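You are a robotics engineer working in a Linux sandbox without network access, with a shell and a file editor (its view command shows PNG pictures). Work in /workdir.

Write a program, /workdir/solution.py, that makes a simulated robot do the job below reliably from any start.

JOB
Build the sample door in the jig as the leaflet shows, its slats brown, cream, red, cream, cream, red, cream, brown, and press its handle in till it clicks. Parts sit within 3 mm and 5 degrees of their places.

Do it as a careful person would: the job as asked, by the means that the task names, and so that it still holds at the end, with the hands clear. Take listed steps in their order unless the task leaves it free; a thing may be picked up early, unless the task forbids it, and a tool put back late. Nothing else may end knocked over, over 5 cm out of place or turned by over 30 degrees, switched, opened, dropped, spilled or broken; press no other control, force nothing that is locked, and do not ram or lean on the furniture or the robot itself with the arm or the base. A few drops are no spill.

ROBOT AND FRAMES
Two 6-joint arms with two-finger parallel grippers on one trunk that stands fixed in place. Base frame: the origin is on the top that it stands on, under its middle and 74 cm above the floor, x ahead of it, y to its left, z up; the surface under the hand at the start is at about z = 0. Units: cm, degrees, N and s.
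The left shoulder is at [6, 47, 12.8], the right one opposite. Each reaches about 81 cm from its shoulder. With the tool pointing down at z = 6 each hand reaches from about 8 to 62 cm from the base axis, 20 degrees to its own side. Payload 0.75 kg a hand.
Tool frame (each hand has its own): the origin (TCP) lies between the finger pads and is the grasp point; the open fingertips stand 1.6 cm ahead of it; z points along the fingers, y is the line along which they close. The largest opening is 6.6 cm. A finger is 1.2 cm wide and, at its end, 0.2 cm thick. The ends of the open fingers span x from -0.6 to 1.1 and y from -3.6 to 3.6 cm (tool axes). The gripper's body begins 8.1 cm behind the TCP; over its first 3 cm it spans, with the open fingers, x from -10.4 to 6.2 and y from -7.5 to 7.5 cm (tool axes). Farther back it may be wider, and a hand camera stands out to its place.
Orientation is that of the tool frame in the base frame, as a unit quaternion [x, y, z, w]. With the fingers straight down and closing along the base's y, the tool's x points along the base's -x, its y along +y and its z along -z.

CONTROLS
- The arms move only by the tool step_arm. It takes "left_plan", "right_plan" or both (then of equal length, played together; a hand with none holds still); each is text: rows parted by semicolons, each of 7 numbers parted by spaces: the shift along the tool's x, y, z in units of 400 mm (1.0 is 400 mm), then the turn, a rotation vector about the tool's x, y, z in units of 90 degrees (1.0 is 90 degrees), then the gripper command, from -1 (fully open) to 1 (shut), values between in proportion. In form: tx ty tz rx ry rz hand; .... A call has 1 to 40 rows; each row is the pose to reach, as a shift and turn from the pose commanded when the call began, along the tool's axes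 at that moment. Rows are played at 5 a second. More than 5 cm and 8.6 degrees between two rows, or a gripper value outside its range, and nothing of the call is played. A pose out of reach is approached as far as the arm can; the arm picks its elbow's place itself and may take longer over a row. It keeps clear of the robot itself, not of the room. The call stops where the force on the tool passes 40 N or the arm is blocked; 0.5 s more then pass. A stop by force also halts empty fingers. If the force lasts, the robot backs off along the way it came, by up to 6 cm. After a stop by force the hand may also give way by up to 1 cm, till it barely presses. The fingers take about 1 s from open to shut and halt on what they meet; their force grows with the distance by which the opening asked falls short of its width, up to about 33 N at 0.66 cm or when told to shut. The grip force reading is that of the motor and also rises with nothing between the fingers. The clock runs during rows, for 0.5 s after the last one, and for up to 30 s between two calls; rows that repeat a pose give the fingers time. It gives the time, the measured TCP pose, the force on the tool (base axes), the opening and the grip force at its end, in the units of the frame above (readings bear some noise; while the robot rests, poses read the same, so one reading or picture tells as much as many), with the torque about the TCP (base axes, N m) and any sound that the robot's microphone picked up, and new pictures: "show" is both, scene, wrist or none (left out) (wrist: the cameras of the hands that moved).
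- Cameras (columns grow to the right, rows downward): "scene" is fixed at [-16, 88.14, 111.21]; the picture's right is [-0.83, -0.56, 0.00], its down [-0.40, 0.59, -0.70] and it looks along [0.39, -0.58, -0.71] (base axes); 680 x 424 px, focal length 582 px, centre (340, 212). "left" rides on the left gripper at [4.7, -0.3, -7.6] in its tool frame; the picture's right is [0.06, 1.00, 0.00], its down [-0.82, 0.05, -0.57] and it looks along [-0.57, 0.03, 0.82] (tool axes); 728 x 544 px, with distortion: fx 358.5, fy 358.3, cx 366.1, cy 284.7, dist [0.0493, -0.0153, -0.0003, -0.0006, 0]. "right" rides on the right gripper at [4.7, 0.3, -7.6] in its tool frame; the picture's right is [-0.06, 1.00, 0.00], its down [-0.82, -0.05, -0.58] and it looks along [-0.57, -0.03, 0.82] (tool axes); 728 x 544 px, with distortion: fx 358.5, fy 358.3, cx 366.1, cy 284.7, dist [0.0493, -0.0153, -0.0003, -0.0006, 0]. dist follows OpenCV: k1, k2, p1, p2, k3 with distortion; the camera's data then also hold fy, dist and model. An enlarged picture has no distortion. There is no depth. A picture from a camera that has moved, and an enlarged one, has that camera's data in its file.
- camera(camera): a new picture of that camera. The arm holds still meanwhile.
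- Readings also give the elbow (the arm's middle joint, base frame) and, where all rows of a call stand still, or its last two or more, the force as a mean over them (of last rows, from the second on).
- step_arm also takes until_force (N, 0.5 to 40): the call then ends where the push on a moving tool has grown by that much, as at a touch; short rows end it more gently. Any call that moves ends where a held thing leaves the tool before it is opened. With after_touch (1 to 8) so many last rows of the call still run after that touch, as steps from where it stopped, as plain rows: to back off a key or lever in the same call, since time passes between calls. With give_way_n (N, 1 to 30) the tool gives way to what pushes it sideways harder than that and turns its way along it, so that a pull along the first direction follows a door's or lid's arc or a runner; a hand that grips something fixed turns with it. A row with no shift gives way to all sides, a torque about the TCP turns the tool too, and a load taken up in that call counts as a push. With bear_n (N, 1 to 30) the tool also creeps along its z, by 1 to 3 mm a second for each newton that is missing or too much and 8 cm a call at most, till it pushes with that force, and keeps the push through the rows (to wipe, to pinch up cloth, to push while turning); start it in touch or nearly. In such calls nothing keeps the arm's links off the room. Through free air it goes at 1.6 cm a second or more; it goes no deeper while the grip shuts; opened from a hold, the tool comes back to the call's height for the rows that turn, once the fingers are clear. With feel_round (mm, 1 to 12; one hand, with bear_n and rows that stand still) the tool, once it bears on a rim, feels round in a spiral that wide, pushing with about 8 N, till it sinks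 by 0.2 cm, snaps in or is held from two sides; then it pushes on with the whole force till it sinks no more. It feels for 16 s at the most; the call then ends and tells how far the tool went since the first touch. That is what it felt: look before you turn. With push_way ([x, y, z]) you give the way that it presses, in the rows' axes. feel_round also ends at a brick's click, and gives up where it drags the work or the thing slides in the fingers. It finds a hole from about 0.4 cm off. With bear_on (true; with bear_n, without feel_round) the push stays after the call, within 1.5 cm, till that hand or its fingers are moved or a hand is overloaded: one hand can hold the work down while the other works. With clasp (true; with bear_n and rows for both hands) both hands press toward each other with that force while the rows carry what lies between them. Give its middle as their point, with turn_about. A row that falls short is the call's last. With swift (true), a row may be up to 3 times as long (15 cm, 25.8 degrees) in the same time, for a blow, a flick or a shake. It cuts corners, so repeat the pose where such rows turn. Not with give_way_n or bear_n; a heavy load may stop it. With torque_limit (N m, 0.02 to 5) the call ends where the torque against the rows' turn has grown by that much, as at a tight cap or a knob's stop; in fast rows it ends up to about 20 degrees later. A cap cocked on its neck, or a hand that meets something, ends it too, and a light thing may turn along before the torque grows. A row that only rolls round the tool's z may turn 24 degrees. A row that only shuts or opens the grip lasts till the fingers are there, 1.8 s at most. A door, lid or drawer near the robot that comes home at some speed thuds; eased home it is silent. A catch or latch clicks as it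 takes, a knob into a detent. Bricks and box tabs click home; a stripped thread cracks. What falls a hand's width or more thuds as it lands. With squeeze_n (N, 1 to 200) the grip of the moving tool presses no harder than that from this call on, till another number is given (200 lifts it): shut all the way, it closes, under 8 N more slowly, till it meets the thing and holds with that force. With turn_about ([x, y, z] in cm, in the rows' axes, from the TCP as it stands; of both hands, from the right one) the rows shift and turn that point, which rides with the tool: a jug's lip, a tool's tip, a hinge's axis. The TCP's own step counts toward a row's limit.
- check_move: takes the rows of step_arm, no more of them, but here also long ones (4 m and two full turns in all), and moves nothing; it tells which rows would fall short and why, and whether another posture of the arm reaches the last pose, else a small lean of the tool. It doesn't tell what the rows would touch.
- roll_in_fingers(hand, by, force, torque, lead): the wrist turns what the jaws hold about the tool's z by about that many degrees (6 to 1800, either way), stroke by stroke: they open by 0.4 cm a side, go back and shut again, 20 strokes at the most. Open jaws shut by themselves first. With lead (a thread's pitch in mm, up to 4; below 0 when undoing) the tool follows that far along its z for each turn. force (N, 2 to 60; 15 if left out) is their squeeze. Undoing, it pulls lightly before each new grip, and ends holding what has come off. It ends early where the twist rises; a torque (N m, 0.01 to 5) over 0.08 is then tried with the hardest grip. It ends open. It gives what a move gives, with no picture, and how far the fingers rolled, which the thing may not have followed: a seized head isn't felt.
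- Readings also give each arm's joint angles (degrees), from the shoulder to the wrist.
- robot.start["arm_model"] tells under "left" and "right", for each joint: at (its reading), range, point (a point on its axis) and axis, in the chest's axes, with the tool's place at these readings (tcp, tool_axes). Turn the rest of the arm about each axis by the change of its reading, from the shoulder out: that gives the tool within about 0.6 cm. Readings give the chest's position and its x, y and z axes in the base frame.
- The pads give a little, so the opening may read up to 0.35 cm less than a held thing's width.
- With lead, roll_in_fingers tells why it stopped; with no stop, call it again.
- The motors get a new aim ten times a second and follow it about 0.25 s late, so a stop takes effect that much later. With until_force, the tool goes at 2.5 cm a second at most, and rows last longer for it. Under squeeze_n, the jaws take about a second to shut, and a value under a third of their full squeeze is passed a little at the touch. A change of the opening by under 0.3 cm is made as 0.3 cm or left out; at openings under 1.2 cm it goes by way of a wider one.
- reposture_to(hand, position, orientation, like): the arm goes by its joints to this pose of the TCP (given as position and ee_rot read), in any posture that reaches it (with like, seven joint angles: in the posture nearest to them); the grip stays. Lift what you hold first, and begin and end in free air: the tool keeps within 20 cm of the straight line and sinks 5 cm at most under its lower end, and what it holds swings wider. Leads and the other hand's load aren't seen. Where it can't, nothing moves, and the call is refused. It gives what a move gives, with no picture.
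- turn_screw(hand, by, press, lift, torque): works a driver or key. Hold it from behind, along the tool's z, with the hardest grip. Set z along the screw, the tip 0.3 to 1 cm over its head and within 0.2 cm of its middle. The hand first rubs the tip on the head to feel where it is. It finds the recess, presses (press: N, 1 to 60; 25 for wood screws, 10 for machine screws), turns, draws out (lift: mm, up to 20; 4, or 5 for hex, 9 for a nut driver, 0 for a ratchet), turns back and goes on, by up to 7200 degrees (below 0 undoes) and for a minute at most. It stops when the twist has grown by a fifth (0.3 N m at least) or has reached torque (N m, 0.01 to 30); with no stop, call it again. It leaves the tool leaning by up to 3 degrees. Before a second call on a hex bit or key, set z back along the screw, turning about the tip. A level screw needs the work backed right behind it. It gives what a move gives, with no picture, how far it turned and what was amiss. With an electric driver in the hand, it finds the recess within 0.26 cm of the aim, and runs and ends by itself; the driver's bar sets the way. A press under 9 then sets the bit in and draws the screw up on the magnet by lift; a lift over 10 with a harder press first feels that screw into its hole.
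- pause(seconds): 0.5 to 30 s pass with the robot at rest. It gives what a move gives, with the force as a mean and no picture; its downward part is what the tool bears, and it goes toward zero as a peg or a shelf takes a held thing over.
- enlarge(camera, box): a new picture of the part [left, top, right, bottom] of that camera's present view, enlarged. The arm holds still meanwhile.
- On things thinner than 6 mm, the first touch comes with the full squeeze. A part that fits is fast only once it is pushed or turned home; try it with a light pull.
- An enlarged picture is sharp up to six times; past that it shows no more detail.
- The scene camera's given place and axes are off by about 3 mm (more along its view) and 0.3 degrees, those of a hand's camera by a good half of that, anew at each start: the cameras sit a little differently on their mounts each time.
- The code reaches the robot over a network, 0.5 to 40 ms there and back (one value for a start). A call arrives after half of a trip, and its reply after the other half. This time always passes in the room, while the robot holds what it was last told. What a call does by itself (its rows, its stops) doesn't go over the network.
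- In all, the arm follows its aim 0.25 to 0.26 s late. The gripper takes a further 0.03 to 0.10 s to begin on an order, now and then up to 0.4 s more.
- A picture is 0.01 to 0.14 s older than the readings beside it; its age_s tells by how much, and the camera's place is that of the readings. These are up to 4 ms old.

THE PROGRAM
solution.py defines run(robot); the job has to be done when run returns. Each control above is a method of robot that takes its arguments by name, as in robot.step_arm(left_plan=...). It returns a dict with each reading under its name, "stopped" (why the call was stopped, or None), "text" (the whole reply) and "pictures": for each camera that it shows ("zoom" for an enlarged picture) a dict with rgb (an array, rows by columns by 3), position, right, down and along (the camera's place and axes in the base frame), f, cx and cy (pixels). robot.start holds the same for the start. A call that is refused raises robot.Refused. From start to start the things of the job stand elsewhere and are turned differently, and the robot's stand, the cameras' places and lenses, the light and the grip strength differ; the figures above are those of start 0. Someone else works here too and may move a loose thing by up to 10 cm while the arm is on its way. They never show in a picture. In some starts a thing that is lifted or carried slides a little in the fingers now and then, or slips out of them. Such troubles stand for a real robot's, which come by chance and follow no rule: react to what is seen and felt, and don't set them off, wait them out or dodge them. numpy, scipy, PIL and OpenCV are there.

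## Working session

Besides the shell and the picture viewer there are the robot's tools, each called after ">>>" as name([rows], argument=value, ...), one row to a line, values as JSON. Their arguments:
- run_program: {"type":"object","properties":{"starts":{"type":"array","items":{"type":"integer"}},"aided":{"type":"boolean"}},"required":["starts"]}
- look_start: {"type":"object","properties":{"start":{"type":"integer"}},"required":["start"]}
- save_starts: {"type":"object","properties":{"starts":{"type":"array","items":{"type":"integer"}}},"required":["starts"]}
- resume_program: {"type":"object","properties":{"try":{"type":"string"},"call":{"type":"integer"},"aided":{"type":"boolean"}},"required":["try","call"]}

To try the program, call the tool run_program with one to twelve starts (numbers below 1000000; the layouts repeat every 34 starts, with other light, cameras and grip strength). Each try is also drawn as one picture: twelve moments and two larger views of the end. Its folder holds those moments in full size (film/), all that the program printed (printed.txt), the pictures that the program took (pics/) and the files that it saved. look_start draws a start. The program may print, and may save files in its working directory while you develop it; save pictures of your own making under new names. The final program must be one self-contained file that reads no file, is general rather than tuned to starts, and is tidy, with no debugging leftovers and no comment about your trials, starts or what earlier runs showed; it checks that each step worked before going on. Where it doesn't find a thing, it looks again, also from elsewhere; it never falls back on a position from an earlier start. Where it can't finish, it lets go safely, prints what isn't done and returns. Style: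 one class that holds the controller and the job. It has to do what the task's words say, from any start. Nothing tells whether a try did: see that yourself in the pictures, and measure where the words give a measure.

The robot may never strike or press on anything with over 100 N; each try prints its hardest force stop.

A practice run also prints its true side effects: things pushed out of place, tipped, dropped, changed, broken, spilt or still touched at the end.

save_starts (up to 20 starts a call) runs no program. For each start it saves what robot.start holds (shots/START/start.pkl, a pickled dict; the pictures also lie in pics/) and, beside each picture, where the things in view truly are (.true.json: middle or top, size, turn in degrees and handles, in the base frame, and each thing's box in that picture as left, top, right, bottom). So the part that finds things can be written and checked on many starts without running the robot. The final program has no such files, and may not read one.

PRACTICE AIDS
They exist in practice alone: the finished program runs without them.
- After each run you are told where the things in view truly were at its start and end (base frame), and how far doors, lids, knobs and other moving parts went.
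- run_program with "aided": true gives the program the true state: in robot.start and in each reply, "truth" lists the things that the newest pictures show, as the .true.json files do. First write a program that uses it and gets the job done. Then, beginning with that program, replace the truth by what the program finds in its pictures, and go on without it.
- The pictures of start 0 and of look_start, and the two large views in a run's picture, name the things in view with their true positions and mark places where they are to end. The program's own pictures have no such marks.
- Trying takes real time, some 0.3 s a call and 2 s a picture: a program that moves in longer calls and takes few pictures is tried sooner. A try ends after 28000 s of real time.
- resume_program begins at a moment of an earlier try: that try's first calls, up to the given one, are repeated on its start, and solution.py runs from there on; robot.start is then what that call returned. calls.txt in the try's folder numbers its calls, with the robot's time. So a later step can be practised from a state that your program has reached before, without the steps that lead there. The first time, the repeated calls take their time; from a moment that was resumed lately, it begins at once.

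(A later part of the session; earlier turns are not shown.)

```bash
cd /workdir; cat src/d_survey.py src/e_grasp.py
```

```text
    # ------------------------------------------------------------ finding things

    def look_from(self, hand, points, toward, distance, leeway=15.0, zoom=False, without=()):
        """Takes a hand's camera to where it sees the points and gives its view, or None where it can't get there."""
        if not self.arms[hand].held:
            self.arms[hand].opening = OPEN
        joints = self.viewpoint(hand, points, toward, distance, leeway, without=without)
        if joints is None:
            return None
        try:
            self.go(hand, joints)
        except Setback:
            return None
        return self.take_picture(hand, points if zoom else None)

    def find_jig(self):
        """Looks over the middle of the bench till the jig shows, then from many sides to learn how the arms truly stand."""
        for attempt in range(16):
            hand = HANDS[attempt % 2]
            middle = np.array([34, 4 * SIDE[hand], 0]) + self.random.normal(0, attempt, 3) * (0.7, 1.5, 0)
            view = self.look_from(hand, middle + corners(box(9, 20, 0)), (-0.45, 0.3 * SIDE[hand], 1), 40)
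            if view is None:
                continue
            prepare_search(view, [])
            for jig in sorted(search(view, "jig", np.eye(4), self.random), key=lambda jig: -jig.rank)[:3]:
                self.jig = jig
                if jig.score > 0.4 and jig.share > 0.6 and self.sight_jig(view):
                    break
                self.jig = None
            if self.jig:
                break
        else:
            raise Setback("the jig isn't to be seen")
        self.jig.pose = self.jig.pose @ turn("z", 180 * (self.jig.pose[1, 0] < 0))
        points = carry(self.jig.pose, corners(box(12, 2, POCKET_TOP))[1::2])
        sides = [(-0.3, 0.5, 1), (-1, 0.5, 1), (0.2, 1, 1), (-0.5, 1, 0.5), (-1, 0.2, 0.5)]
        for hand in (hand, OTHER[hand]):
            good = 0
            for side in 3 * sides:
                view = self.look_from(hand, points, np.multiply(side, (1, SIDE[hand], 1)), 25, without=[self.jig])
                good += bool(view and self.sight_jig(view))
                if good == len(sides):
                    break
            if good < 3:
                raise Setback(f"the {hand} camera can't make out the jig")
        self.jig.pose = shoulder_of(hand) @ pose_of(self.arm_errors(hand)[0]) @ inverse(self.shoulder(hand)) @ self.jig.pose
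        self.errors[:3] = 0

    def find_leaflet(self):
        """Finds the leaflet, which stands within the arms' reach, and with it the wall behind."""
        for attempt in range(8):
            hand = HANDS[attempt % 4 == 3]
            middle = np.array([self.jig.pose[0, 3] + 18, 28 * SIDE[hand] + self.random.normal(0, 3 * attempt), 6])
            view = self.look_from(hand, middle + corners(box(4, 24, 6)), (-1, 0.1 * SIDE[hand], 0.9), 48)
            if view is None:
                continue
            prepare_search(view, [self.jig])
            for leaflet in sorted(search(view, "leaflet", RESTS["leaflet"][0], self.random), key=lambda s: -s.rank)[:4]:
                standing = freedom([leaflet], shift(*leaflet.pose[:3, 3]), [0.5, 1, 0, 0, 1, 2])
                fit_edges([view], [leaflet], [], [self.camera_freedom(view), standing])
                if leaflet.score > 0.35 and leaflet.share > 0.45 and leaflet.found > 0.5 and leaflet.pose[0, 1] > 0:
                    self.fixtures["leaflet"] = leaflet
                    return

    def known(self):
        """How many parts of each kind and stuff are built in, held or known on the bench."""
        held = [arm.held for arm in self.arms.values() if arm.held]
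        return Counter((part.kind, part.stuff) for part in self.built + self.loose + held)

    def missing(self):
        return Counter(STEPS) - self.known()

    def surplus(self):
        """The loose parts of which there seem to be more than the door needs, so that some must be mistaken."""
        return [part for part in self.loose if (part.kind, part.stuff) in self.known() - Counter(STEPS)]

    def recheck(self, view, part):
        """A known part as a prepared view bears it out."""
        return polish(view, part.kind, inverse(footing(part.pose)) @ part.pose, footing(part.pose)[None], self.random)[0]

    def possible(self, part):
        """Whether a part in this pose stays out of the bench and of what is fixed on it."""
        packed = solids([(np.eye(4), TABLE)] + [(thing.pose, thing.shape.boxes) for thing in self.fixed()])
        return gap_to(packed, carry(part.pose, part.shape.spheres[:, :3]), np.zeros(1)) > 0.25

    def notice(self, view):
        """Brings what is known of the bench up to date with a view."""
        prepare_search(view, self.fixed())
        kinds = {kind for kind, _ in STEPS[len(self.built):]} | ({"stand"} - set(self.fixtures))
        sightings, kept = [sighting for kind in sorted(kinds) for sighting in search(view, kind, RESTS[kind][0], self.random)], []
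        for sighting in sorted(sightings, key=lambda sighting: -sighting.rank):
            if sighting.score > 0.5 and sighting.share > 0.45 and covered(view, sighting, kept) < 0.3:
                kept.append(sighting)
        for part in self.loose:
            again = self.recheck(view, part)
            if again.share > 0.75 and covered(view, part, [other for other in self.loose if other is not part]) < 0.2:
                part.rank = min(part.rank, again.rank + 0.2)
        self.loose = [part for part in self.loose if part.rank > 0.75]
        for sighting in kept:
            rivals = [part for part in self.loose if overlap(view, sighting, part) > 0.4]
            if sighting.kind == "stand":
                if sighting.rank > 1:
                    self.fixtures["stand"] = sighting
            elif sighting.rank > max([0.75] + [np.inf if part.examined else part.rank for part in rivals]):
                self.loose = [part for part in self.loose if not among(part, rivals)] + [sighting]
        near = length(BENCH - view.pose[:3, 3]) < 55
        self.unseen *= 1 - 0.85 * cv2.blur((look_up(view, BENCH)[1] & near).astype(float), (3, 3)) ** 2

    def strays(self, view):
        """Sightings of missing parts in any posture that they may have fallen into, best first."""
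        prepare_search(view, self.fixed(), LEDGES)
        known, missing, found = [part for part in self.loose if self.recheck(view, part).score > 0.6], self.missing(), []
        for kind in sorted({kind for kind, _ in missing}):
            for rest, (rise, tilt) in itertools.product(RESTS[kind], POSTURES):
                rest = shift(0, 0, rise + SHAPES[kind].half[0] * np.sin(np.radians(tilt))) @ turn("y", tilt) @ rest
                found += [stray for stray in search(view, kind, rest, self.random, 8)
                          if (kind, stray.stuff) in missing and stray.score > 0.45 and stray.rank > 0.65
                          and covered(view, stray, known) < 0.5 and self.possible(stray)]
        return sorted(found, key=lambda stray: -stray.rank)

    def tell_rail(self, part, views):
        """Settles by close views which kind a rail is and on which side its slot lies; True if it was mistaken."""
        if part.kind not in ("rail", "slotted rail"):
            return False
        turned = part.pose @ turn("x", 180)
        top, bottom = ([shows_slot(view, pose) for view in views] for pose in (part.pose, turned))
        if any(top) and part.kind == "rail":
            part.kind = "slotted rail"
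        elif any(bottom) and not any(top):
            part.kind, part.pose = "slotted rail", turned
        elif part.kind == "slotted rail" and False in top and not any(top):
            part.kind, part.pose = "rail" if False in bottom or ("rail", "oak") in self.missing() else part.kind, turned
        else:
            return False
        part.shape, part.inspected, part.examined = SHAPES[part.kind], True, True
        return True

    def locate(self, strays, views):
        """Fits each guess at a stray part freely in all the views, also turned over; gives the best fit, or None."""
        fits, others = [], self.things()
        for stray in strays:
            free = freedom([stray], stray.pose, [1, 1, 1, 10, 7, 7])
            fit_edges(views, [stray], others, [free, *map(self.camera_freedom, views)])
            for over in (0, 180) if stray.shape.hollow else (0,):
                pose = stray.pose @ turn("x", over)
                scores, _, shares = np.hstack([outline_score(view, stray.shape, [stray.stuff], pose[None]) for view in views])
                score = scores @ shares / (shares.sum() + 0.01)
                self.trace("locate", stray.kind, stray.rank, over, stray.shown, stray.found, score, shares, pose[:3, 3], pose[2, :3])
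                if stray.shown > 30 and stray.found > 0.6 and score > 0.45 and self.possible(stray):
                    fits.append(Record(merit=stray.found + 2 * score, stray=stray, poses=[pose, *(view.pose for view in views)]))
        if not fits:
            return None
        best = max(fits, key=lambda fit: fit.merit)
        stray = best.stray
        for thing, pose in zip((stray, *views), best.poses):
            thing.pose = pose
        self.tell_rail(stray, views)
        for rest in RESTS[stray.kind]:
            for level in footing(stray.pose) @ turn("z", np.array([0, 180]))[:, None] @ rest @ stray.shape.flips:
                far, angle = apart(level, stray.pose)
                stray.pose = next(iter(level[(far < 0.4) & (angle < 4)]), stray.pose)
        return stray

    def examine(self, strays, view):
        """Makes sure of a stray part, and of how it lies, from both its sides; strays are the guesses from a first view."""
        guess, views = strays[0], [Record(**vars(view))]
        points, side = carry(guess.pose, corners(guess.shape.bounds)), footing(guess.pose)[:3, 1]
        self.loose.append(guess)
        for sign in (1, -1):
            looks = (self.look_from(hand, points, sign * side + (0, 0, 1.3), 26, 12, without=[guess])
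                     for hand in HANDS[::1 if guess.pose[1, 3] > 0 else -1])
            views += itertools.islice(filter(None, looks), 1)
        self.loose.pop()
        for other in views[1:]:
            prepare_search(other, self.fixed(), LEDGES)
        stray = self.locate(strays, views) if len(views) > 1 else None
        if stray:
            stray.rank, stray.inspected, stray.examined = 1.3, True, True
            self.loose = [part for part in self.loose if min(overlap(other, stray, part) for other in views) < 0.5] + [stray]

    def hunt(self, view):
        """Looks in a view for the missing parts, however they lie, and examines the two likeliest spots."""
        strays = self.strays(view)
        for _ in range(2):
            rivals = [stray for stray in strays if overlap(view, stray, strays[0]) > 0.5]
            if rivals:
                self.examine(rivals[:6], view)
            strays = [stray for stray in strays if not among(stray, rivals) and (stray.kind, stray.stuff) in self.missing()]

    def search_bench(self, done, looks):
        """Looks where the bench has been seen least, till done() holds; tells whether it does."""
        for _ in range(looks):
            if done():
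                break
            doubtful = [part for part in self.surplus() if not part.inspected]
            if doubtful:
                self.inspect(min(doubtful, key=lambda part: part.rank))
                continue
            open_bench = gap_to(solids(self.room(self.loose)[1:]), BENCH[:, :, None] + (0, 0, 1), np.zeros(1)) > 0.5
            wanted = cv2.GaussianBlur(self.unseen * open_bench, (0, 0), 2.5) * open_bench
            spot = BENCH[np.unravel_index(wanted.argmax(), wanted.shape)]
            hand = HANDS[int(spot[1] + self.random.normal(0, 4) < 0)]
            hand = OTHER[hand] if self.arms[hand].held else hand
            patch = length(BENCH - spot) < 13
            toward = unit(np.array([20, 25 * SIDE[hand], 70]) - spot)
            view = self.look_from(hand, BENCH[patch & open_bench][::2], toward, 35, without=self.loose)
            self.unseen[patch] *= 0.6
            if view:
                self.sight_jig(view)
                view.pose = self.camera_pose(hand, view.read)
                if self.disturbed:
                    self.hunt(view)
                self.notice(view)
        return done()

    def inspect(self, part):
        """Looks at a part from its side, which also shows whether a groove lies there."""
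        spot, points = part.pose[:3, 3], carry(part.pose, corners(part.shape.bounds))
        part.inspected, hand = True, HANDS[int(spot[1] < 0)]
        side = unit(np.cross(part.pose[:3, 0], [0, 0, 1]))
        side *= np.sign(side @ (shoulder_of(hand)[:3, 3] - spot))
        for hand, sign in itertools.product((hand, OTHER[hand]), (1, -1)):
            view = self.look_from(hand, points, sign * side + (0, 0, 1.1), 28, 10, without=[part])
            if view is None:
                continue
            known, part.rank = list(self.loose), 0.76
            self.notice(view)
            fresh = [other for other in self.loose if not among(other, known) and length(other.pose[:3, 3] - spot) < 9]
            slant = abs(unit(view.pose[:3, 3] - spot) @ side)
            for other in fresh:
                same = (other.kind, other.stuff) == (part.kind, part.stuff)
                sideways = other.shape.hollow and abs(other.pose[2, 2]) < 0.7
                other.inspected = (same or other.share > 0.7) and (slant > 0.35 or not sideways)
            if not among(part, self.loose):
                break
        if not any(length(other.pose[:3, 3] - spot) < 9 and other.kind == part.kind for other in self.loose):
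            self.forget(part, spot, 9)

    def survey(self):
        self.find_jig()
        self.find_leaflet()
        self.search_bench(lambda: not self.missing() and "stand" in self.fixtures, 24)
        self.surveyed = True

    # ------------------------------------------------------------ choosing grasps

    def seat_route(self, part, place):
        """Poses that the part passes on its way down to where it is let go, from where it hovers."""
        rise = {"stile": 7.5, "handle": 3.0}.get(part.kind, DOOR_TOP + 2 + part.shape.half[2] - place[2, 3])
        rest = 0 if part.kind in ("stile", "handle") else 1.2
        return shift(0, 0, np.linspace(rise, rest, 2 + int((rise - rest) / 0.7))) @ place

    def retreat(self, part, tools):
        """Two poses by which the hand leaves a seated part; from a bar it goes square to the door, which keeps it level."""
        if part.kind in ("stile", "handle"):
            return [tools @ shift(0, 0, -3), tools @ shift(0, 0, -8)]
        normal = self.jig.pose[:3, 1]
        free = shift(*np.multiply.outer(normal, -3.5 * np.sign(tools[..., :3, 2] @ normal))) @ tools
        return [free, shift(0, 0, 1.8) @ free @ shift(0, 0, -4.5)]

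    def seatings(self, hand, part, place, grasps):
        """For the grasps with which this hand can seat the part: cost, grasp and the place as the part is then turned."""
        poses, margins, found = np.array([grasp.pose for grasp in grasps]), np.array([grasp.margin for grasp in grasps]), []
        for flip in part.shape.flips:
            route = self.seat_route(part, place @ flip)
            tools = route[:, None] @ poses
            joints = self.solve(hand, tools)
            room = slack(joints).min(0)
            local = (inverse(self.jig.pose) @ tools[0])[:, :3]
            fits = ((room > 3 + 3 * margins) & (abs(np.diff(joints, axis=0)).max((0, 2)) < 7 - margins)
                    & (local[:, 2, 2] < 0.35 - 0.1 * margins))
            if part.kind not in ("stile", "handle"):
                fits &= abs(local[:, 2, 1]) > 0.9
            for k in np.nonzero(fits)[0]:
                grasp = grasps[k]
                off = abs((route[-1] @ grasp.pose)[2, 3] - 11) / 2.5 if part.kind == "stile" else abs(grasp.spot) / 1.5
                found.append(Record(cost=off + abs(grasp.lean) / 40 + 20 / room[k], hand=hand, grasp=grasp,
                                    place=place @ flip, route=route, joints=joints[:, k]))
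        return sorted(found, key=lambda seating: seating.cost)

    def rows_clear(self, part, seating):
        """Checks a seating against the room; the lowest bars are let go where the hand would come too near the bench."""
        hand, grasp, margin = seating.hand, seating.grasp, 0.3 * seating.grasp.margin
        meter = self.gap_meter(hand, self.room([part]), grasp.width)
        clear = meter(seating.joints) > 0.1 + margin / 2
        if clear[0]:
            leaving = self.solve(hand, np.array(self.retreat(part, seating.route @ grasp.pose)))
            clear &= self.gap_meter(hand, self.room([part] + self.built), grasp.width)(seating.joints) > 0.6 + margin
        count = np.argmin(np.r_[clear, False])
        while count and (meter(leaving[:, count - 1]).min() < 0.35 + margin or slack(leaving[:, count - 1]).min() < 5 * margin - 1):
            count -= 1
        if count == 0:
            return False
        height = seating.route[count - 1, 2, 3]
        fall = height - seating.route[-1, 2, 3]
        seating.route, seating.joints, seating.cost = seating.route[:count], seating.joints[:count], seating.cost + fall / 1.5
        balanced = abs(grasp.spot) < (0.7 if part.kind == "rail" else 1.6)
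        return fall < 0.1 or (part.kind not in ("stile", "handle") and height < 13 and balanced)

    def good_seatings(self, hand, part, place, grasps, count=12):
        options = (seating for seating in self.seatings(hand, part, place, grasps) if self.rows_clear(part, seating))
        return sorted(itertools.islice(options, count), key=lambda seating: seating.cost) if grasps else []

    def pickings(self, hand, part, twists=TWISTS[0], pairs=None):
        """The grasps with which this hand can take the part from the bench, best first.

        With a twist, the hand leans across the part or stands askew to it, and the part turns to suit the closing fingers.
        """
        roll = np.degrees(np.arctan2(-part.pose[2, 1], part.pose[2, 2]))
        upper = round(roll / 90) % 4
        options = [(grasp, *twist) for grasp in grasps_for(part.kind) if grasp.side == upper for twist in twists]
        if not options:
            return []
        (grasps, rolls, skews), pairs = map(np.array, zip(*options)), pairs or self.room([part])[1:]
        axes = grasps[0].middle @ shift([grasp.spot for grasp in grasps], 0, 0)
        twisted = axes @ turn("x", roll) @ turn("z", skews) @ turn("x", rolls - 90 * upper) @ inverse(axes)
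        rises = shift(0, 0, 0.5 * (grasps[0].width + 1.1) * abs(np.sin(np.radians(rolls))))
        tools = rises @ part.pose @ twisted @ np.array([grasp.pose for grasp in grasps])
        back = np.array([0, 1.5, 4, 9])[:, None]
        joints = self.solve(hand, np.concatenate([tools @ shift(0, 0, -back), [shift(0, 0, 7) @ tools]]))
        room, found, body = slack(joints).min(0), [], part.shape.spheres
        meter, packed = cache(lambda opening: self.gap_meter(hand, pairs, opening)), solids(pairs)
        high = (carry(tools, HAND_CORNERS)[..., 2].min(1) > 1.2) & (carry(tools, corners(finger_boxes(0)[0]))[..., 2].min(1) > -0.15)
        for k in np.nonzero(high & (room > 3) & (abs(np.diff(joints[:4], axis=0)).max((0, 2)) < 30))[0]:
            grasp = grasps[k]
            if skews[k] and gap_to(packed, carry(between(part.pose, part.pose @ twisted[k], (0.5, 1)), body[:, :3]), body[:, 3]).min() < 0:
                continue
            openings = [OPEN] if skews[k] else grasp.width + np.array([1.1] if rolls[k] else [1.1, grasp.spare])
            gap, opening = max(((min(meter(opening)(joints[:, k]).min(), 0.8), opening) for opening in openings),
                               key=lambda option: option[0] + 0.2 * option[1])
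            if gap > 0.1:
                cost = (abs(grasp.lean) / 25 + (abs(rolls[k]) + abs(skews[k])) / 8 + 15 / room[k] + 0.5 / gap
                        + length((joints[3, k] - PARKED[hand]) * JOINT_WEIGHT) / 150
                        + sum(5 / (1 + (length(step_of(inverse(failed) @ tools[k]) / (1, 1, 1, 8, 8, 8)) / 3) ** 2)
                              for failed in self.failed_grasps))
                found.append(Record(cost=cost, hand=hand, grasp=grasp, opening=opening, joints=joints[:, k],
                                    tool=tools[k], twisted=twisted[k], rise=rises[k]))
        return sorted(found, key=lambda picking: picking.cost)

    def hands_fit(self, first, second):
        """Whether two grasps leave room for each other as the second closes in and the first draws back."""
        spheres = np.vstack([ARM_SPHERES[2], finger_spheres(second.width + second.spare)])
        packed = solids([(first.pose, np.concatenate([HAND_BOXES, finger_boxes(first.width + 0.6 * first.spare)]))])
        poses = np.concatenate([second.pose @ shift(0, 0, -np.array([0, 2, 4.])),
                                first.pose @ shift(0, 0, np.array([2, 4.])) @ inverse(first.pose) @ second.pose])
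        return gap_to(packed, carry(poses, spheres[:, :3]), spheres[:, 3]).min()

    def meeting(self, giver, part, first, second, onward):
        """Where in the air the part can pass between two grasps: the joints of both arms, the taker's drawn back."""
        taker, count = OTHER[giver], 6000
        poses = shift(*self.random.uniform((12, -28, 10), (42, 28, 32), (count, 3)).T)
        poses[:, :3, :3] = Rotation.random(count, random_state=self.random).as_matrix()
        back = shift(0, 0, -np.array([0, 3.5, 7]))[:, None]
        give, take = self.solve(giver, poses @ first.pose @ back), self.solve(taker, poses @ second.pose @ back)
        room = np.minimum(slack(give).min(0), slack(take).min(0))
        smooth = np.maximum(abs(give[0] - give[2]), abs(take[0] - take[2])).max(1) < 35
        cost = (length((give[0] - self.joints(giver)) * JOINT_WEIGHT) + length((take[0] - onward) * JOINT_WEIGHT)
                + 300 / np.maximum(room, 1) + 2 * poses[:, 2, 3])
        held = Record(grasp=inverse(first.pose), shape=part.shape)
        giver_gaps = self.gap_meter(giver, self.room([part]), first.width + 0.6 * first.spare, held)
        taker_gaps = self.gap_meter(taker, self.room([part]), second.width + second.spare)
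        chosen = np.nonzero((room > 6) & smooth)[0]
        for k in chosen[np.argsort(cost[chosen])][:150]:
            if giver_gaps(give[:, k]).min() > 3 and taker_gaps(take[:, k]).min() > 3:
                links = self.arm_boxes(giver, give[0, k])[:2]
                if self.gap_meter(taker, links)(take[:, k]).min() > 3:
                    return Record(give=give[0, k], take=take[2, k], pose=poses[k])
        return None

    def plan_handover(self, giver, part, first, place):
        """The other hand's grasp and the meeting for the best of its seatings that can be reached, or None."""
        taker = OTHER[giver]
        seatings = (seating for seating in self.seatings(taker, part, place, grasps_for(part.kind))
                    if self.hands_fit(first, seating.grasp) > 0.6 + 0.3 * first.margin and self.rows_clear(part, seating))
        for seating in sorted(itertools.islice(seatings, 10), key=lambda seating: seating.cost):
            meeting = self.meeting(giver, part, first, seating.grasp, seating.joints[0])
            if meeting:
                return seating.grasp, meeting
        return None

    def plan_relay(self, giver, part, first, place):
        """As plan_handover, where the other hand is only to hold the part while the giver takes a new grasp."""
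        onward = self.good_seatings(giver, part, place, grasps_for(part.kind))
        grasps = (grasp for grasp in sorted(grasps_for(part.kind), key=lambda grasp: abs(grasp.lean) + 5 * abs(grasp.spot))
                  if self.hands_fit(first, grasp) > 0.9 and any(self.hands_fit(grasp, s.grasp) > 1.2 for s in onward))
        for grasp in itertools.islice(grasps, 8):
            meeting = self.meeting(giver, part, first, grasp, PARKED[OTHER[giver]])
            if meeting:
                return grasp, meeting
        return None

    def plan_pick(self, part, place, twists):
        """The best grasp for taking the part: one that can seat it, or one from which the other hand can take it."""
        options = []
        for hand in HANDS:
            pickings = self.pickings(hand, part, twists)
            if not pickings:
                continue
            for seating in self.good_seatings(hand, part, place, [picking.grasp for picking in pickings], 8):
                picking = next(picking for picking in pickings if picking.grasp is seating.grasp)
                options.append((picking.cost + seating.cost, picking, True))
            onward = self.good_seatings(OTHER[hand], part, place, grasps_for(part.kind), 40)
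            for picking in pickings[:60]:
                seating = next((s for s in onward if self.hands_fit(picking.grasp, s.grasp) > 0.9), None)
                if seating:
                    options.append((picking.cost + seating.cost + 3 + abs(picking.grasp.spot) / 4, picking, False))
        for _, picking, direct in sorted(options, key=lambda option: option[0])[:12]:
            if direct or self.plan_handover(picking.hand, part, picking.grasp, place):
                return picking
        return None

    def any_picking(self, part, pairs=None, choices=TWISTS):
        """The best grasp for only moving a part, or None."""
        for twists in choices:
            pickings = [picking for hand in HANDS for picking in self.pickings(hand, part, twists, pairs)]
            if pickings:
                return min(pickings, key=lambda picking: picking.cost + abs(picking.grasp.spot) / 3)
        return None

    def touching(self, part, point, offsets):
        """How shut fingertips best get to a point of a part and through these offsets, the last of which is only an aim.

        This gives the hand, the tool's pose at the point and the joints on the way, or None.
        """
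        across, along, twist = np.array(list(itertools.product(range(-80, 81, 10), range(-60, 61, 10), range(0, 360, 90)))).T
        tools = (self.door_axes(point) @ turn("x", across) @ turn("y", along) @ turn("x", 180) @ turn("z", twist)
                 @ shift(-0.6, 0, -1.6))
        options = []
        for hand in HANDS:
            joints = self.solve(hand, shift(*np.transpose(offsets))[:, None] @ tools)
            room = slack(joints).min(0)
            cost = abs(across) / 12 + abs(along) / 25 + 40 / np.maximum(room, 1) + (twist % 180 == 0)
            chosen = np.nonzero((room > 5) & (abs(np.diff(joints, axis=0)).max((0, 2)) < 20))[0]
            gaps = self.gap_meter(hand, self.room([part]), 0)
            options += itertools.islice(((cost[k], hand, tools[k], joints[:-1, k]) for k in chosen[np.argsort(cost[chosen])]
                                         if gaps(joints[:-1, k]).min() > 0.4), 1)
        return min(options)[1:] if options else None
```

```bash
cd /workdir; cat src/f_take.py
```

```text
    # ------------------------------------------------------------ taking a part

    def holder(self):
        return next((hand for hand in HANDS if self.arms[hand].held), None)

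    def holds(self, hand, grasp):
        return -0.27 < self.width(hand) - grasp.width < 0.1

    def forget(self, part, spot, spread):
        """Gives a part up as lost, to be looked for around this spot first."""
        self.loose = [other for other in self.loose if other is not part]
        self.unseen = 0.04 + np.exp(-0.5 * (length(BENCH[..., :2] - spot[:2]) / spread) ** 2)
        self.disturbed, self.surveyed = True, False

    def mistrust(self, part):
        """Has a part looked at afresh before it is tried again."""
        part.inspected, part.rank = False, 0.8
        if part.examined:
            self.forget(part, part.pose[:3, 3], 9)

    def sight_loose(self, hand, part, leeway):
        """Looks at a part on the bench and puts it where this arm finds it. False if it isn't there."""
        view = self.take_picture(hand, carry(part.pose, corners(part.shape.bounds + [[-2], [2]])))
        others, fits = [other for other in self.things() if other is not part], []
        for tilt in (0.2, 4.0):
            free, seen = self.camera_freedom(view), Record(shape=part.shape, pose=part.pose)
            lying = freedom([seen], shift(*part.pose[:3, 3]), [leeway, leeway, 0.1 * tilt, tilt, tilt, 6 * leeway])
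            fit_edges([view], [seen], others, [free, lying])
            pose = self.camera_pose(hand, view.read) @ inverse(view.pose) @ seen.pose
            fits.append((seen.found * (seen.shown >= 12) - 0.03 * tilt, tilt, pose))
            if fits[-1][0] > 0.85:
                break
        found, _, pose = max(fits)
        if found > 0.55:
            part.pose, view.pose = pose, self.camera_pose(hand, view.read)
            if self.tell_rail(part, [view]):
                self.surveyed = False
                raise Setback("a rail isn't as it seemed from afar")
        return found > 0.55

    def pick(self, part, picking):
        hand, grasp, arm = picking.hand, picking.grasp, self.arms[picking.hand]
        arm.opening = OPEN
        self.failed_grasps.append(picking.tool)
        self.go(hand, picking.joints[3], picking.joints)
        for back, leeway in ((2.5, 0.6), (0, 0.15)):
            if not self.sight_loose(hand, part, leeway):
                self.forget(part, part.pose[:3, 3], 9)
                raise Setback(f"the {part.kind} isn't where it was")
            tool, arm.opening = picking.rise @ part.pose @ picking.twisted @ grasp.pose, picking.opening
            if self.gap_meter(hand, self.room([part])[1:], picking.opening)(self.solve(hand, tool)) < -0.1:
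                raise Setback(f"the fingers have no room at the {part.kind}")
            aim = tool @ shift(0, 0, -back)
            went = self.glide(hand, [aim @ shift(0, 0, -2), aim], 1.5 if back else 0.7)
            if not went or (self.settle(hand, aim, 0.13, 4 if back else 2) > 0.55 and not back):
                self.mistrust(part)
                raise Setback(f"the {hand} hand doesn't get to the {part.kind}")
        self.grip(hand, 0)
        if not self.holds(hand, grasp):
            self.grip(hand, picking.opening)
            self.forget(part, part.pose[:3, 3], 9)
            raise Setback(f"the {hand} hand has missed the {part.kind}")
        self.loose, self.failed_grasps = [other for other in self.loose if other is not part], self.failed_grasps[:-1]
        self.note_hold(hand, part, grasp, part.pose @ picking.twisted)
        self.glide(hand, [shift(0, 0, 1.5) @ tool, shift(0, 0, 7) @ tool], 1.2)
        self.check_hold(hand)

    def drag(self, part):
        """Draws a part to where it can be grasped, with shut fingers laid over its far edge; False if there is no such way."""
        pairs, body, up = self.room([part])[1:], part.shape.spheres, np.array([0, 0, 1.0])
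        top = part.pose[:3, 3] + up * (abs(part.pose[2, 1:3]) @ part.shape.half[1:])
        for far, heading in itertools.product((6, 10), self.random.permutation(np.arange(0, 360, 20))):
            ahead = turn("z", heading)[:3, 0]
            way = np.outer(np.linspace(0, far, 6), ahead)
            poses = shift(*way.T) @ part.pose
            gaps = gap_to(solids(pairs), carry(poses, body[:, :3]), body[:, 3])
            sooner = Record(kind=part.kind, shape=part.shape, pose=poses[-2])
            if gaps[1:].min() > min(gaps[0] - 0.05, 0.3) and self.any_picking(sooner, pairs, TWISTS[:1]):
                edge = top - ahead * (0.5 + (part.shape.half / (abs(ahead @ part.pose[:3, :3]) + 1e-6)).min())
                touch = self.touching(part, edge, [3.5 * up, *way, way[-1] + 3.5 * up])
                if touch:
                    break
        else:
            return False
        hand, tool, joints = touch
        self.arms[hand].opening = OPEN
        self.go(hand, joints[0], joints)
        if self.sight_loose(hand, part, 0.6):
            tool = shift(*(part.pose - poses[0])[:3, 3]) @ tool
            self.poise(hand, tool)
            tools = shift(*(way - 0.8 * up).T) @ tool
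            if self.glide(hand, tools[:1], 0.4):
                self.glide(hand, tools[1:], 0.5)
            self.lift_off(hand, self.tool(hand))
        self.forget(part, poses[-1, :3, 3], 7)
        return True

    def poise(self, hand, tool):
        """Shuts the fingers and brings them to rest just over this pose."""
        self.grip(hand, 0)
        self.glide(hand, [shift(0, 0, 0.8) @ tool], 0.8)
        self.settle(hand, shift(0, 0, 0.8) @ tool)

    def lift_off(self, hand, tool):
        """Raises shut fingertips from where they bore on a part; they part on the way, so that nothing clings to them."""
        self.glide(hand, [shift(0, 0, 1.2 + min(self.tool(hand)[2, 3] - tool[2, 3], 0)) @ tool], 0.8)
        self.grip(hand, 1.2)
        self.glide(hand, [shift(0, 0, 3.5) @ tool], 0.8)

    def note_hold(self, hand, part, hold, pose):
        """Notes that a hand has shut on a part that was at this pose; the pads bring it square and into their middle.

        part.in_hand is how it lies in the hand; part.grasp also takes in what the arm's model is off by just now.
        """
        off = step_of(inverse(self.tool(hand)) @ pose @ hold.pose)
        part.grasp = part.in_hand = pose_of(off * (1, 0, 1, 0, 1, 0)) @ inverse(hold.pose)
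        part.hold, self.arms[hand].held = hold, part

    def check_hold(self, hand):
        part = self.arms[hand].held
        if self.width(hand) < part.hold.width - 0.45:
            raise Setback(f"the {part.kind} has slipped out of the {hand} hand")

    def take(self, kind, stuff, place):
        """Picks up a part of this kind and stuff or, where the fingers can't get at one, a part that is in their way."""
        def matches():
            return sorted((part for part in self.loose if (part.kind, part.stuff) == (kind, stuff)), key=lambda p: -p.rank)

        if not self.search_bench(matches, 16):
            for part in self.surplus():
                self.mistrust(part)
            raise Setback(f"no {stuff} {kind} is to be seen")
        for twists, part in itertools.product(TWISTS[:3], matches()):
            if not part.inspected and (kind == "stile" or part.rank < 1.1):
                return self.inspect(part)
            picking = self.plan_pick(part, place, twists)
            if picking:
                return self.pick(part, picking)
        for part in matches():
            near = sorted(self.loose, key=lambda other: length(other.pose[:3, 3] - part.pose[:3, 3]))
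            for other in near[:5]:
                picking = self.any_picking(part, self.room([part, other])[1:]) and self.any_picking(other)
                if picking:
                    return self.pick(other, picking)
        if any(map(self.drag, matches())):
            return None
        for part in matches():
            self.mistrust(part)
        raise Setback(f"there is no grasp for the {stuff} {kind}")

    def make_room(self):
        """Picks up a part that lies in the door's way or that the door would put out of reach; False if there is none."""
        door = (self.jig.pose, DOOR_HULL)
        pairs = self.room(self.loose)[1:] + [door]
        for part in self.loose:
            in_the_way = gap_to(solids([door]), carry(part.pose, part.shape.spheres[:, :3]), np.zeros(1)) < 0.3
            if in_the_way or (part.kind != "stile" and not self.any_picking(part, pairs, TWISTS[:1])):
                if not part.inspected and part.rank < 1.1:
                    self.inspect(part)
                    return True
                picking = self.any_picking(part)
                if picking:
                    self.pick(part, picking)
                    return True
        return False

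    def sight_held(self, hand, leeway, view=None, bodies=(), freedoms=()):
        """Fits the part in this hand in the hand's own view, and with other bodies in a view from the other hand.

        The part may have slid or pivoted between the pads. This gives its pose, or None if it isn't made out.
        """
        self.check_hold(hand)
        part, own = self.arms[hand].held, self.take_picture(hand)
        tool = self.camera_pose(hand, own.read) @ inverse(self.mount(hand))
        pads, views = shift(0.6, 0, 0.8), [own] if view is None else [own, view]
        others = [other for other in self.things() if not among(other, bodies)]
        starts, fits = [body.pose for body in bodies], []
        slips = [(2, 0), (-2, 0), (4, 0), (-4, 0)] + [(0, side * pivot) for pivot in (12, 24, 36, 48) for side in (1, -1)]
        for number, (slide, pivot) in enumerate([(0, 0), (0, 0)] + slips):
            seen = Record(shape=part.shape, pose=tool @ pads @ turn("y", pivot) @ inverse(pads) @ part.in_hand @ shift(slide, 0, 0))
            for body, pose in zip(bodies, starts):
                body.pose = pose
            spread = np.r_[0.4, 0, 0.3, 0, 4, 0] * (1.8 if number else leeway) + (0, 0.05, 0, 1.2, 0, 0.6)
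            cameras = [self.camera_freedom(own, [seen])] + [self.camera_freedom(other) for other in views[1:]]
            fit_edges(views, [seen, *bodies], others, [freedom([seen], tool @ pads, spread), *cameras, *freedoms])
            merit = (seen.found * seen.shown + 1) / (seen.shown + 2) - 0.04 * min(number, 2.5)
            fits.append(Record(merit=merit, pose=seen.pose, poses=[thing.pose for thing in (*views, *bodies)]))
            if max(fit.merit for fit in fits) > (0.8 if number else 0.85):
                break
        best = max(fits, key=lambda fit: fit.merit)
        made_out = best.merit > (0.72 if view is None else 0.64)
        for thing, pose in zip((*views, *bodies), best.poses) if made_out else zip(bodies, starts):
            thing.pose = pose
        if not made_out:
            return None
        part.in_hand = self.mount(hand) @ inverse(own.pose) @ best.pose
        part.grasp = part.in_hand if view is None else inverse(tool) @ best.pose
        return best.pose

    def hand_over(self, giver, grasp, meeting):
        taker, part = OTHER[giver], self.arms[giver].held
        planned = part.in_hand
        self.go(giver, meeting.give)
        self.sight_held(giver, 1.0)
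        far, angle = apart(planned, part.in_hand)
        if far > 1 or angle > 8:
            return
        self.arms[taker].opening = OPEN
        self.go(taker, meeting.take)
        for back, leeway in ((3.0, 1.0), (0, 0.4)):
            view = self.take_picture(taker)
            pose = self.sight_held(giver, leeway, view)
            if pose is None:
                raise Setback(f"the {part.kind} isn't made out in the {giver} hand")
            pose = self.camera_pose(taker, view.read) @ inverse(view.pose) @ pose
            if self.hands_fit(self.true_grasp(part), grasp) < 0.25:
                raise Setback(f"the {part.kind} has slid too far to be handed over like this")
            aim, self.arms[taker].opening = pose @ grasp.pose @ shift(0, 0, -back), grasp.width + grasp.spare
            if not self.glide(taker, [aim @ shift(0, 0, -1.5), aim], 1.2):
                raise Setback(f"the {taker} hand was stopped at the {part.kind}")
        if self.settle(taker, aim, 0.18, 8) > 0.45:
            raise Setback(f"the {taker} hand doesn't get to the {part.kind}")
        self.check_hold(giver)
        self.grip(taker, 0)
        if not self.holds(taker, grasp):
            self.grip(taker, grasp.width + grasp.spare)
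            raise Setback(f"the {taker} hand has missed the {part.kind}")
        opening, self.arms[giver].held = part.hold.width + 0.6 * part.hold.spare, None
        self.note_hold(taker, part, grasp, pose)
        self.grip(giver, opening)
        self.glide(giver, [self.tool(giver) @ shift(0, 0, -7)])
        self.arms[giver].opening = OPEN

    def true_grasp(self, part):
        """The grasp as the part now lies in the hand; its spot is where the fingertips reach farthest over the part."""
        pose, axes = inverse(part.in_hand), part.hold.middle @ turn("x", 90 * part.hold.side)
        tips = carry(inverse(axes) @ pose, [(0.1, 0, 1.6), (1.1, 0, 1.6)])
        spot = np.interp(tips[0, 2] - tips[1, 2], (-0.2, 0.2), tips[:, 0])
        return Record(**{**vars(part.hold), "pose": pose, "spot": spot, "margin": 0})

    def put_down(self, hand):
        """Lays the held part on a free spot of the bench, well within reach and away from the jig."""
        arm, count = self.arms[hand], 4000
        part = arm.held
        height = 0.67 if part.kind == "handle" and part.hold.side % 2 else part.shape.half[2 - part.hold.side % 2]
        x, y, heading = self.random.uniform((14, -44, 0), (48, 44, 360), (count, 3)).T
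        poses = shift(x, y, height + 0.1) @ turn("z", heading) @ turn("x", -90 * part.hold.side)
        joints = self.solve(hand, shift(0, 0, np.array([0, 7]))[:, None] @ poses @ inverse(part.in_hand))
        chosen = np.nonzero(slack(joints).min(0) > 6)[0][:800]
        if not len(chosen):
            raise Setback(f"the {part.kind} can't be laid down as it is held")
        gaps = self.gap_meter(hand, self.room()[1:], part.hold.width + 2, part)(joints[0, chosen])
        from_jig = gap_to(solids([(self.jig.pose, JIG_HULL)]), poses[chosen, None, :3, 3], np.zeros(1), 14)
        reach = length(poses[chosen, :2, 3] - shoulder_of(hand)[:2, 3])
        merit = 2 * np.minimum(gaps, 3) + from_jig / 4 - abs(reach - 36) / 10 + self.random.uniform(0, 1, len(chosen))
        if gaps[merit.argmax()] < 0.5:
            raise Setback(f"there is no free spot for the {part.kind}")
        best = chosen[merit.argmax()]
        self.go(hand, joints[1, best], joints[:, best])
        self.sight_held(hand, 1.0)
        tool = poses[best] @ inverse(part.in_hand)
        if not self.glide(hand, [tool], 0.8) or self.tool(hand)[2, 3] > tool[2, 3] + 0.6:
            self.glide(hand, [shift(0, 0, 7) @ tool])
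            raise Setback(f"something lies where the {part.kind} was to be laid down")
        self.grip(hand, part.hold.width + 0.7 * part.hold.spare)
        part.pose, part.rank, arm.held = shift(0, 0, -0.1) @ poses[best], 1.2, None
        part.inspected = part.examined = True
        self.loose.append(part)
        self.glide(hand, [self.tool(hand) @ shift(0, 0, -7)])
```

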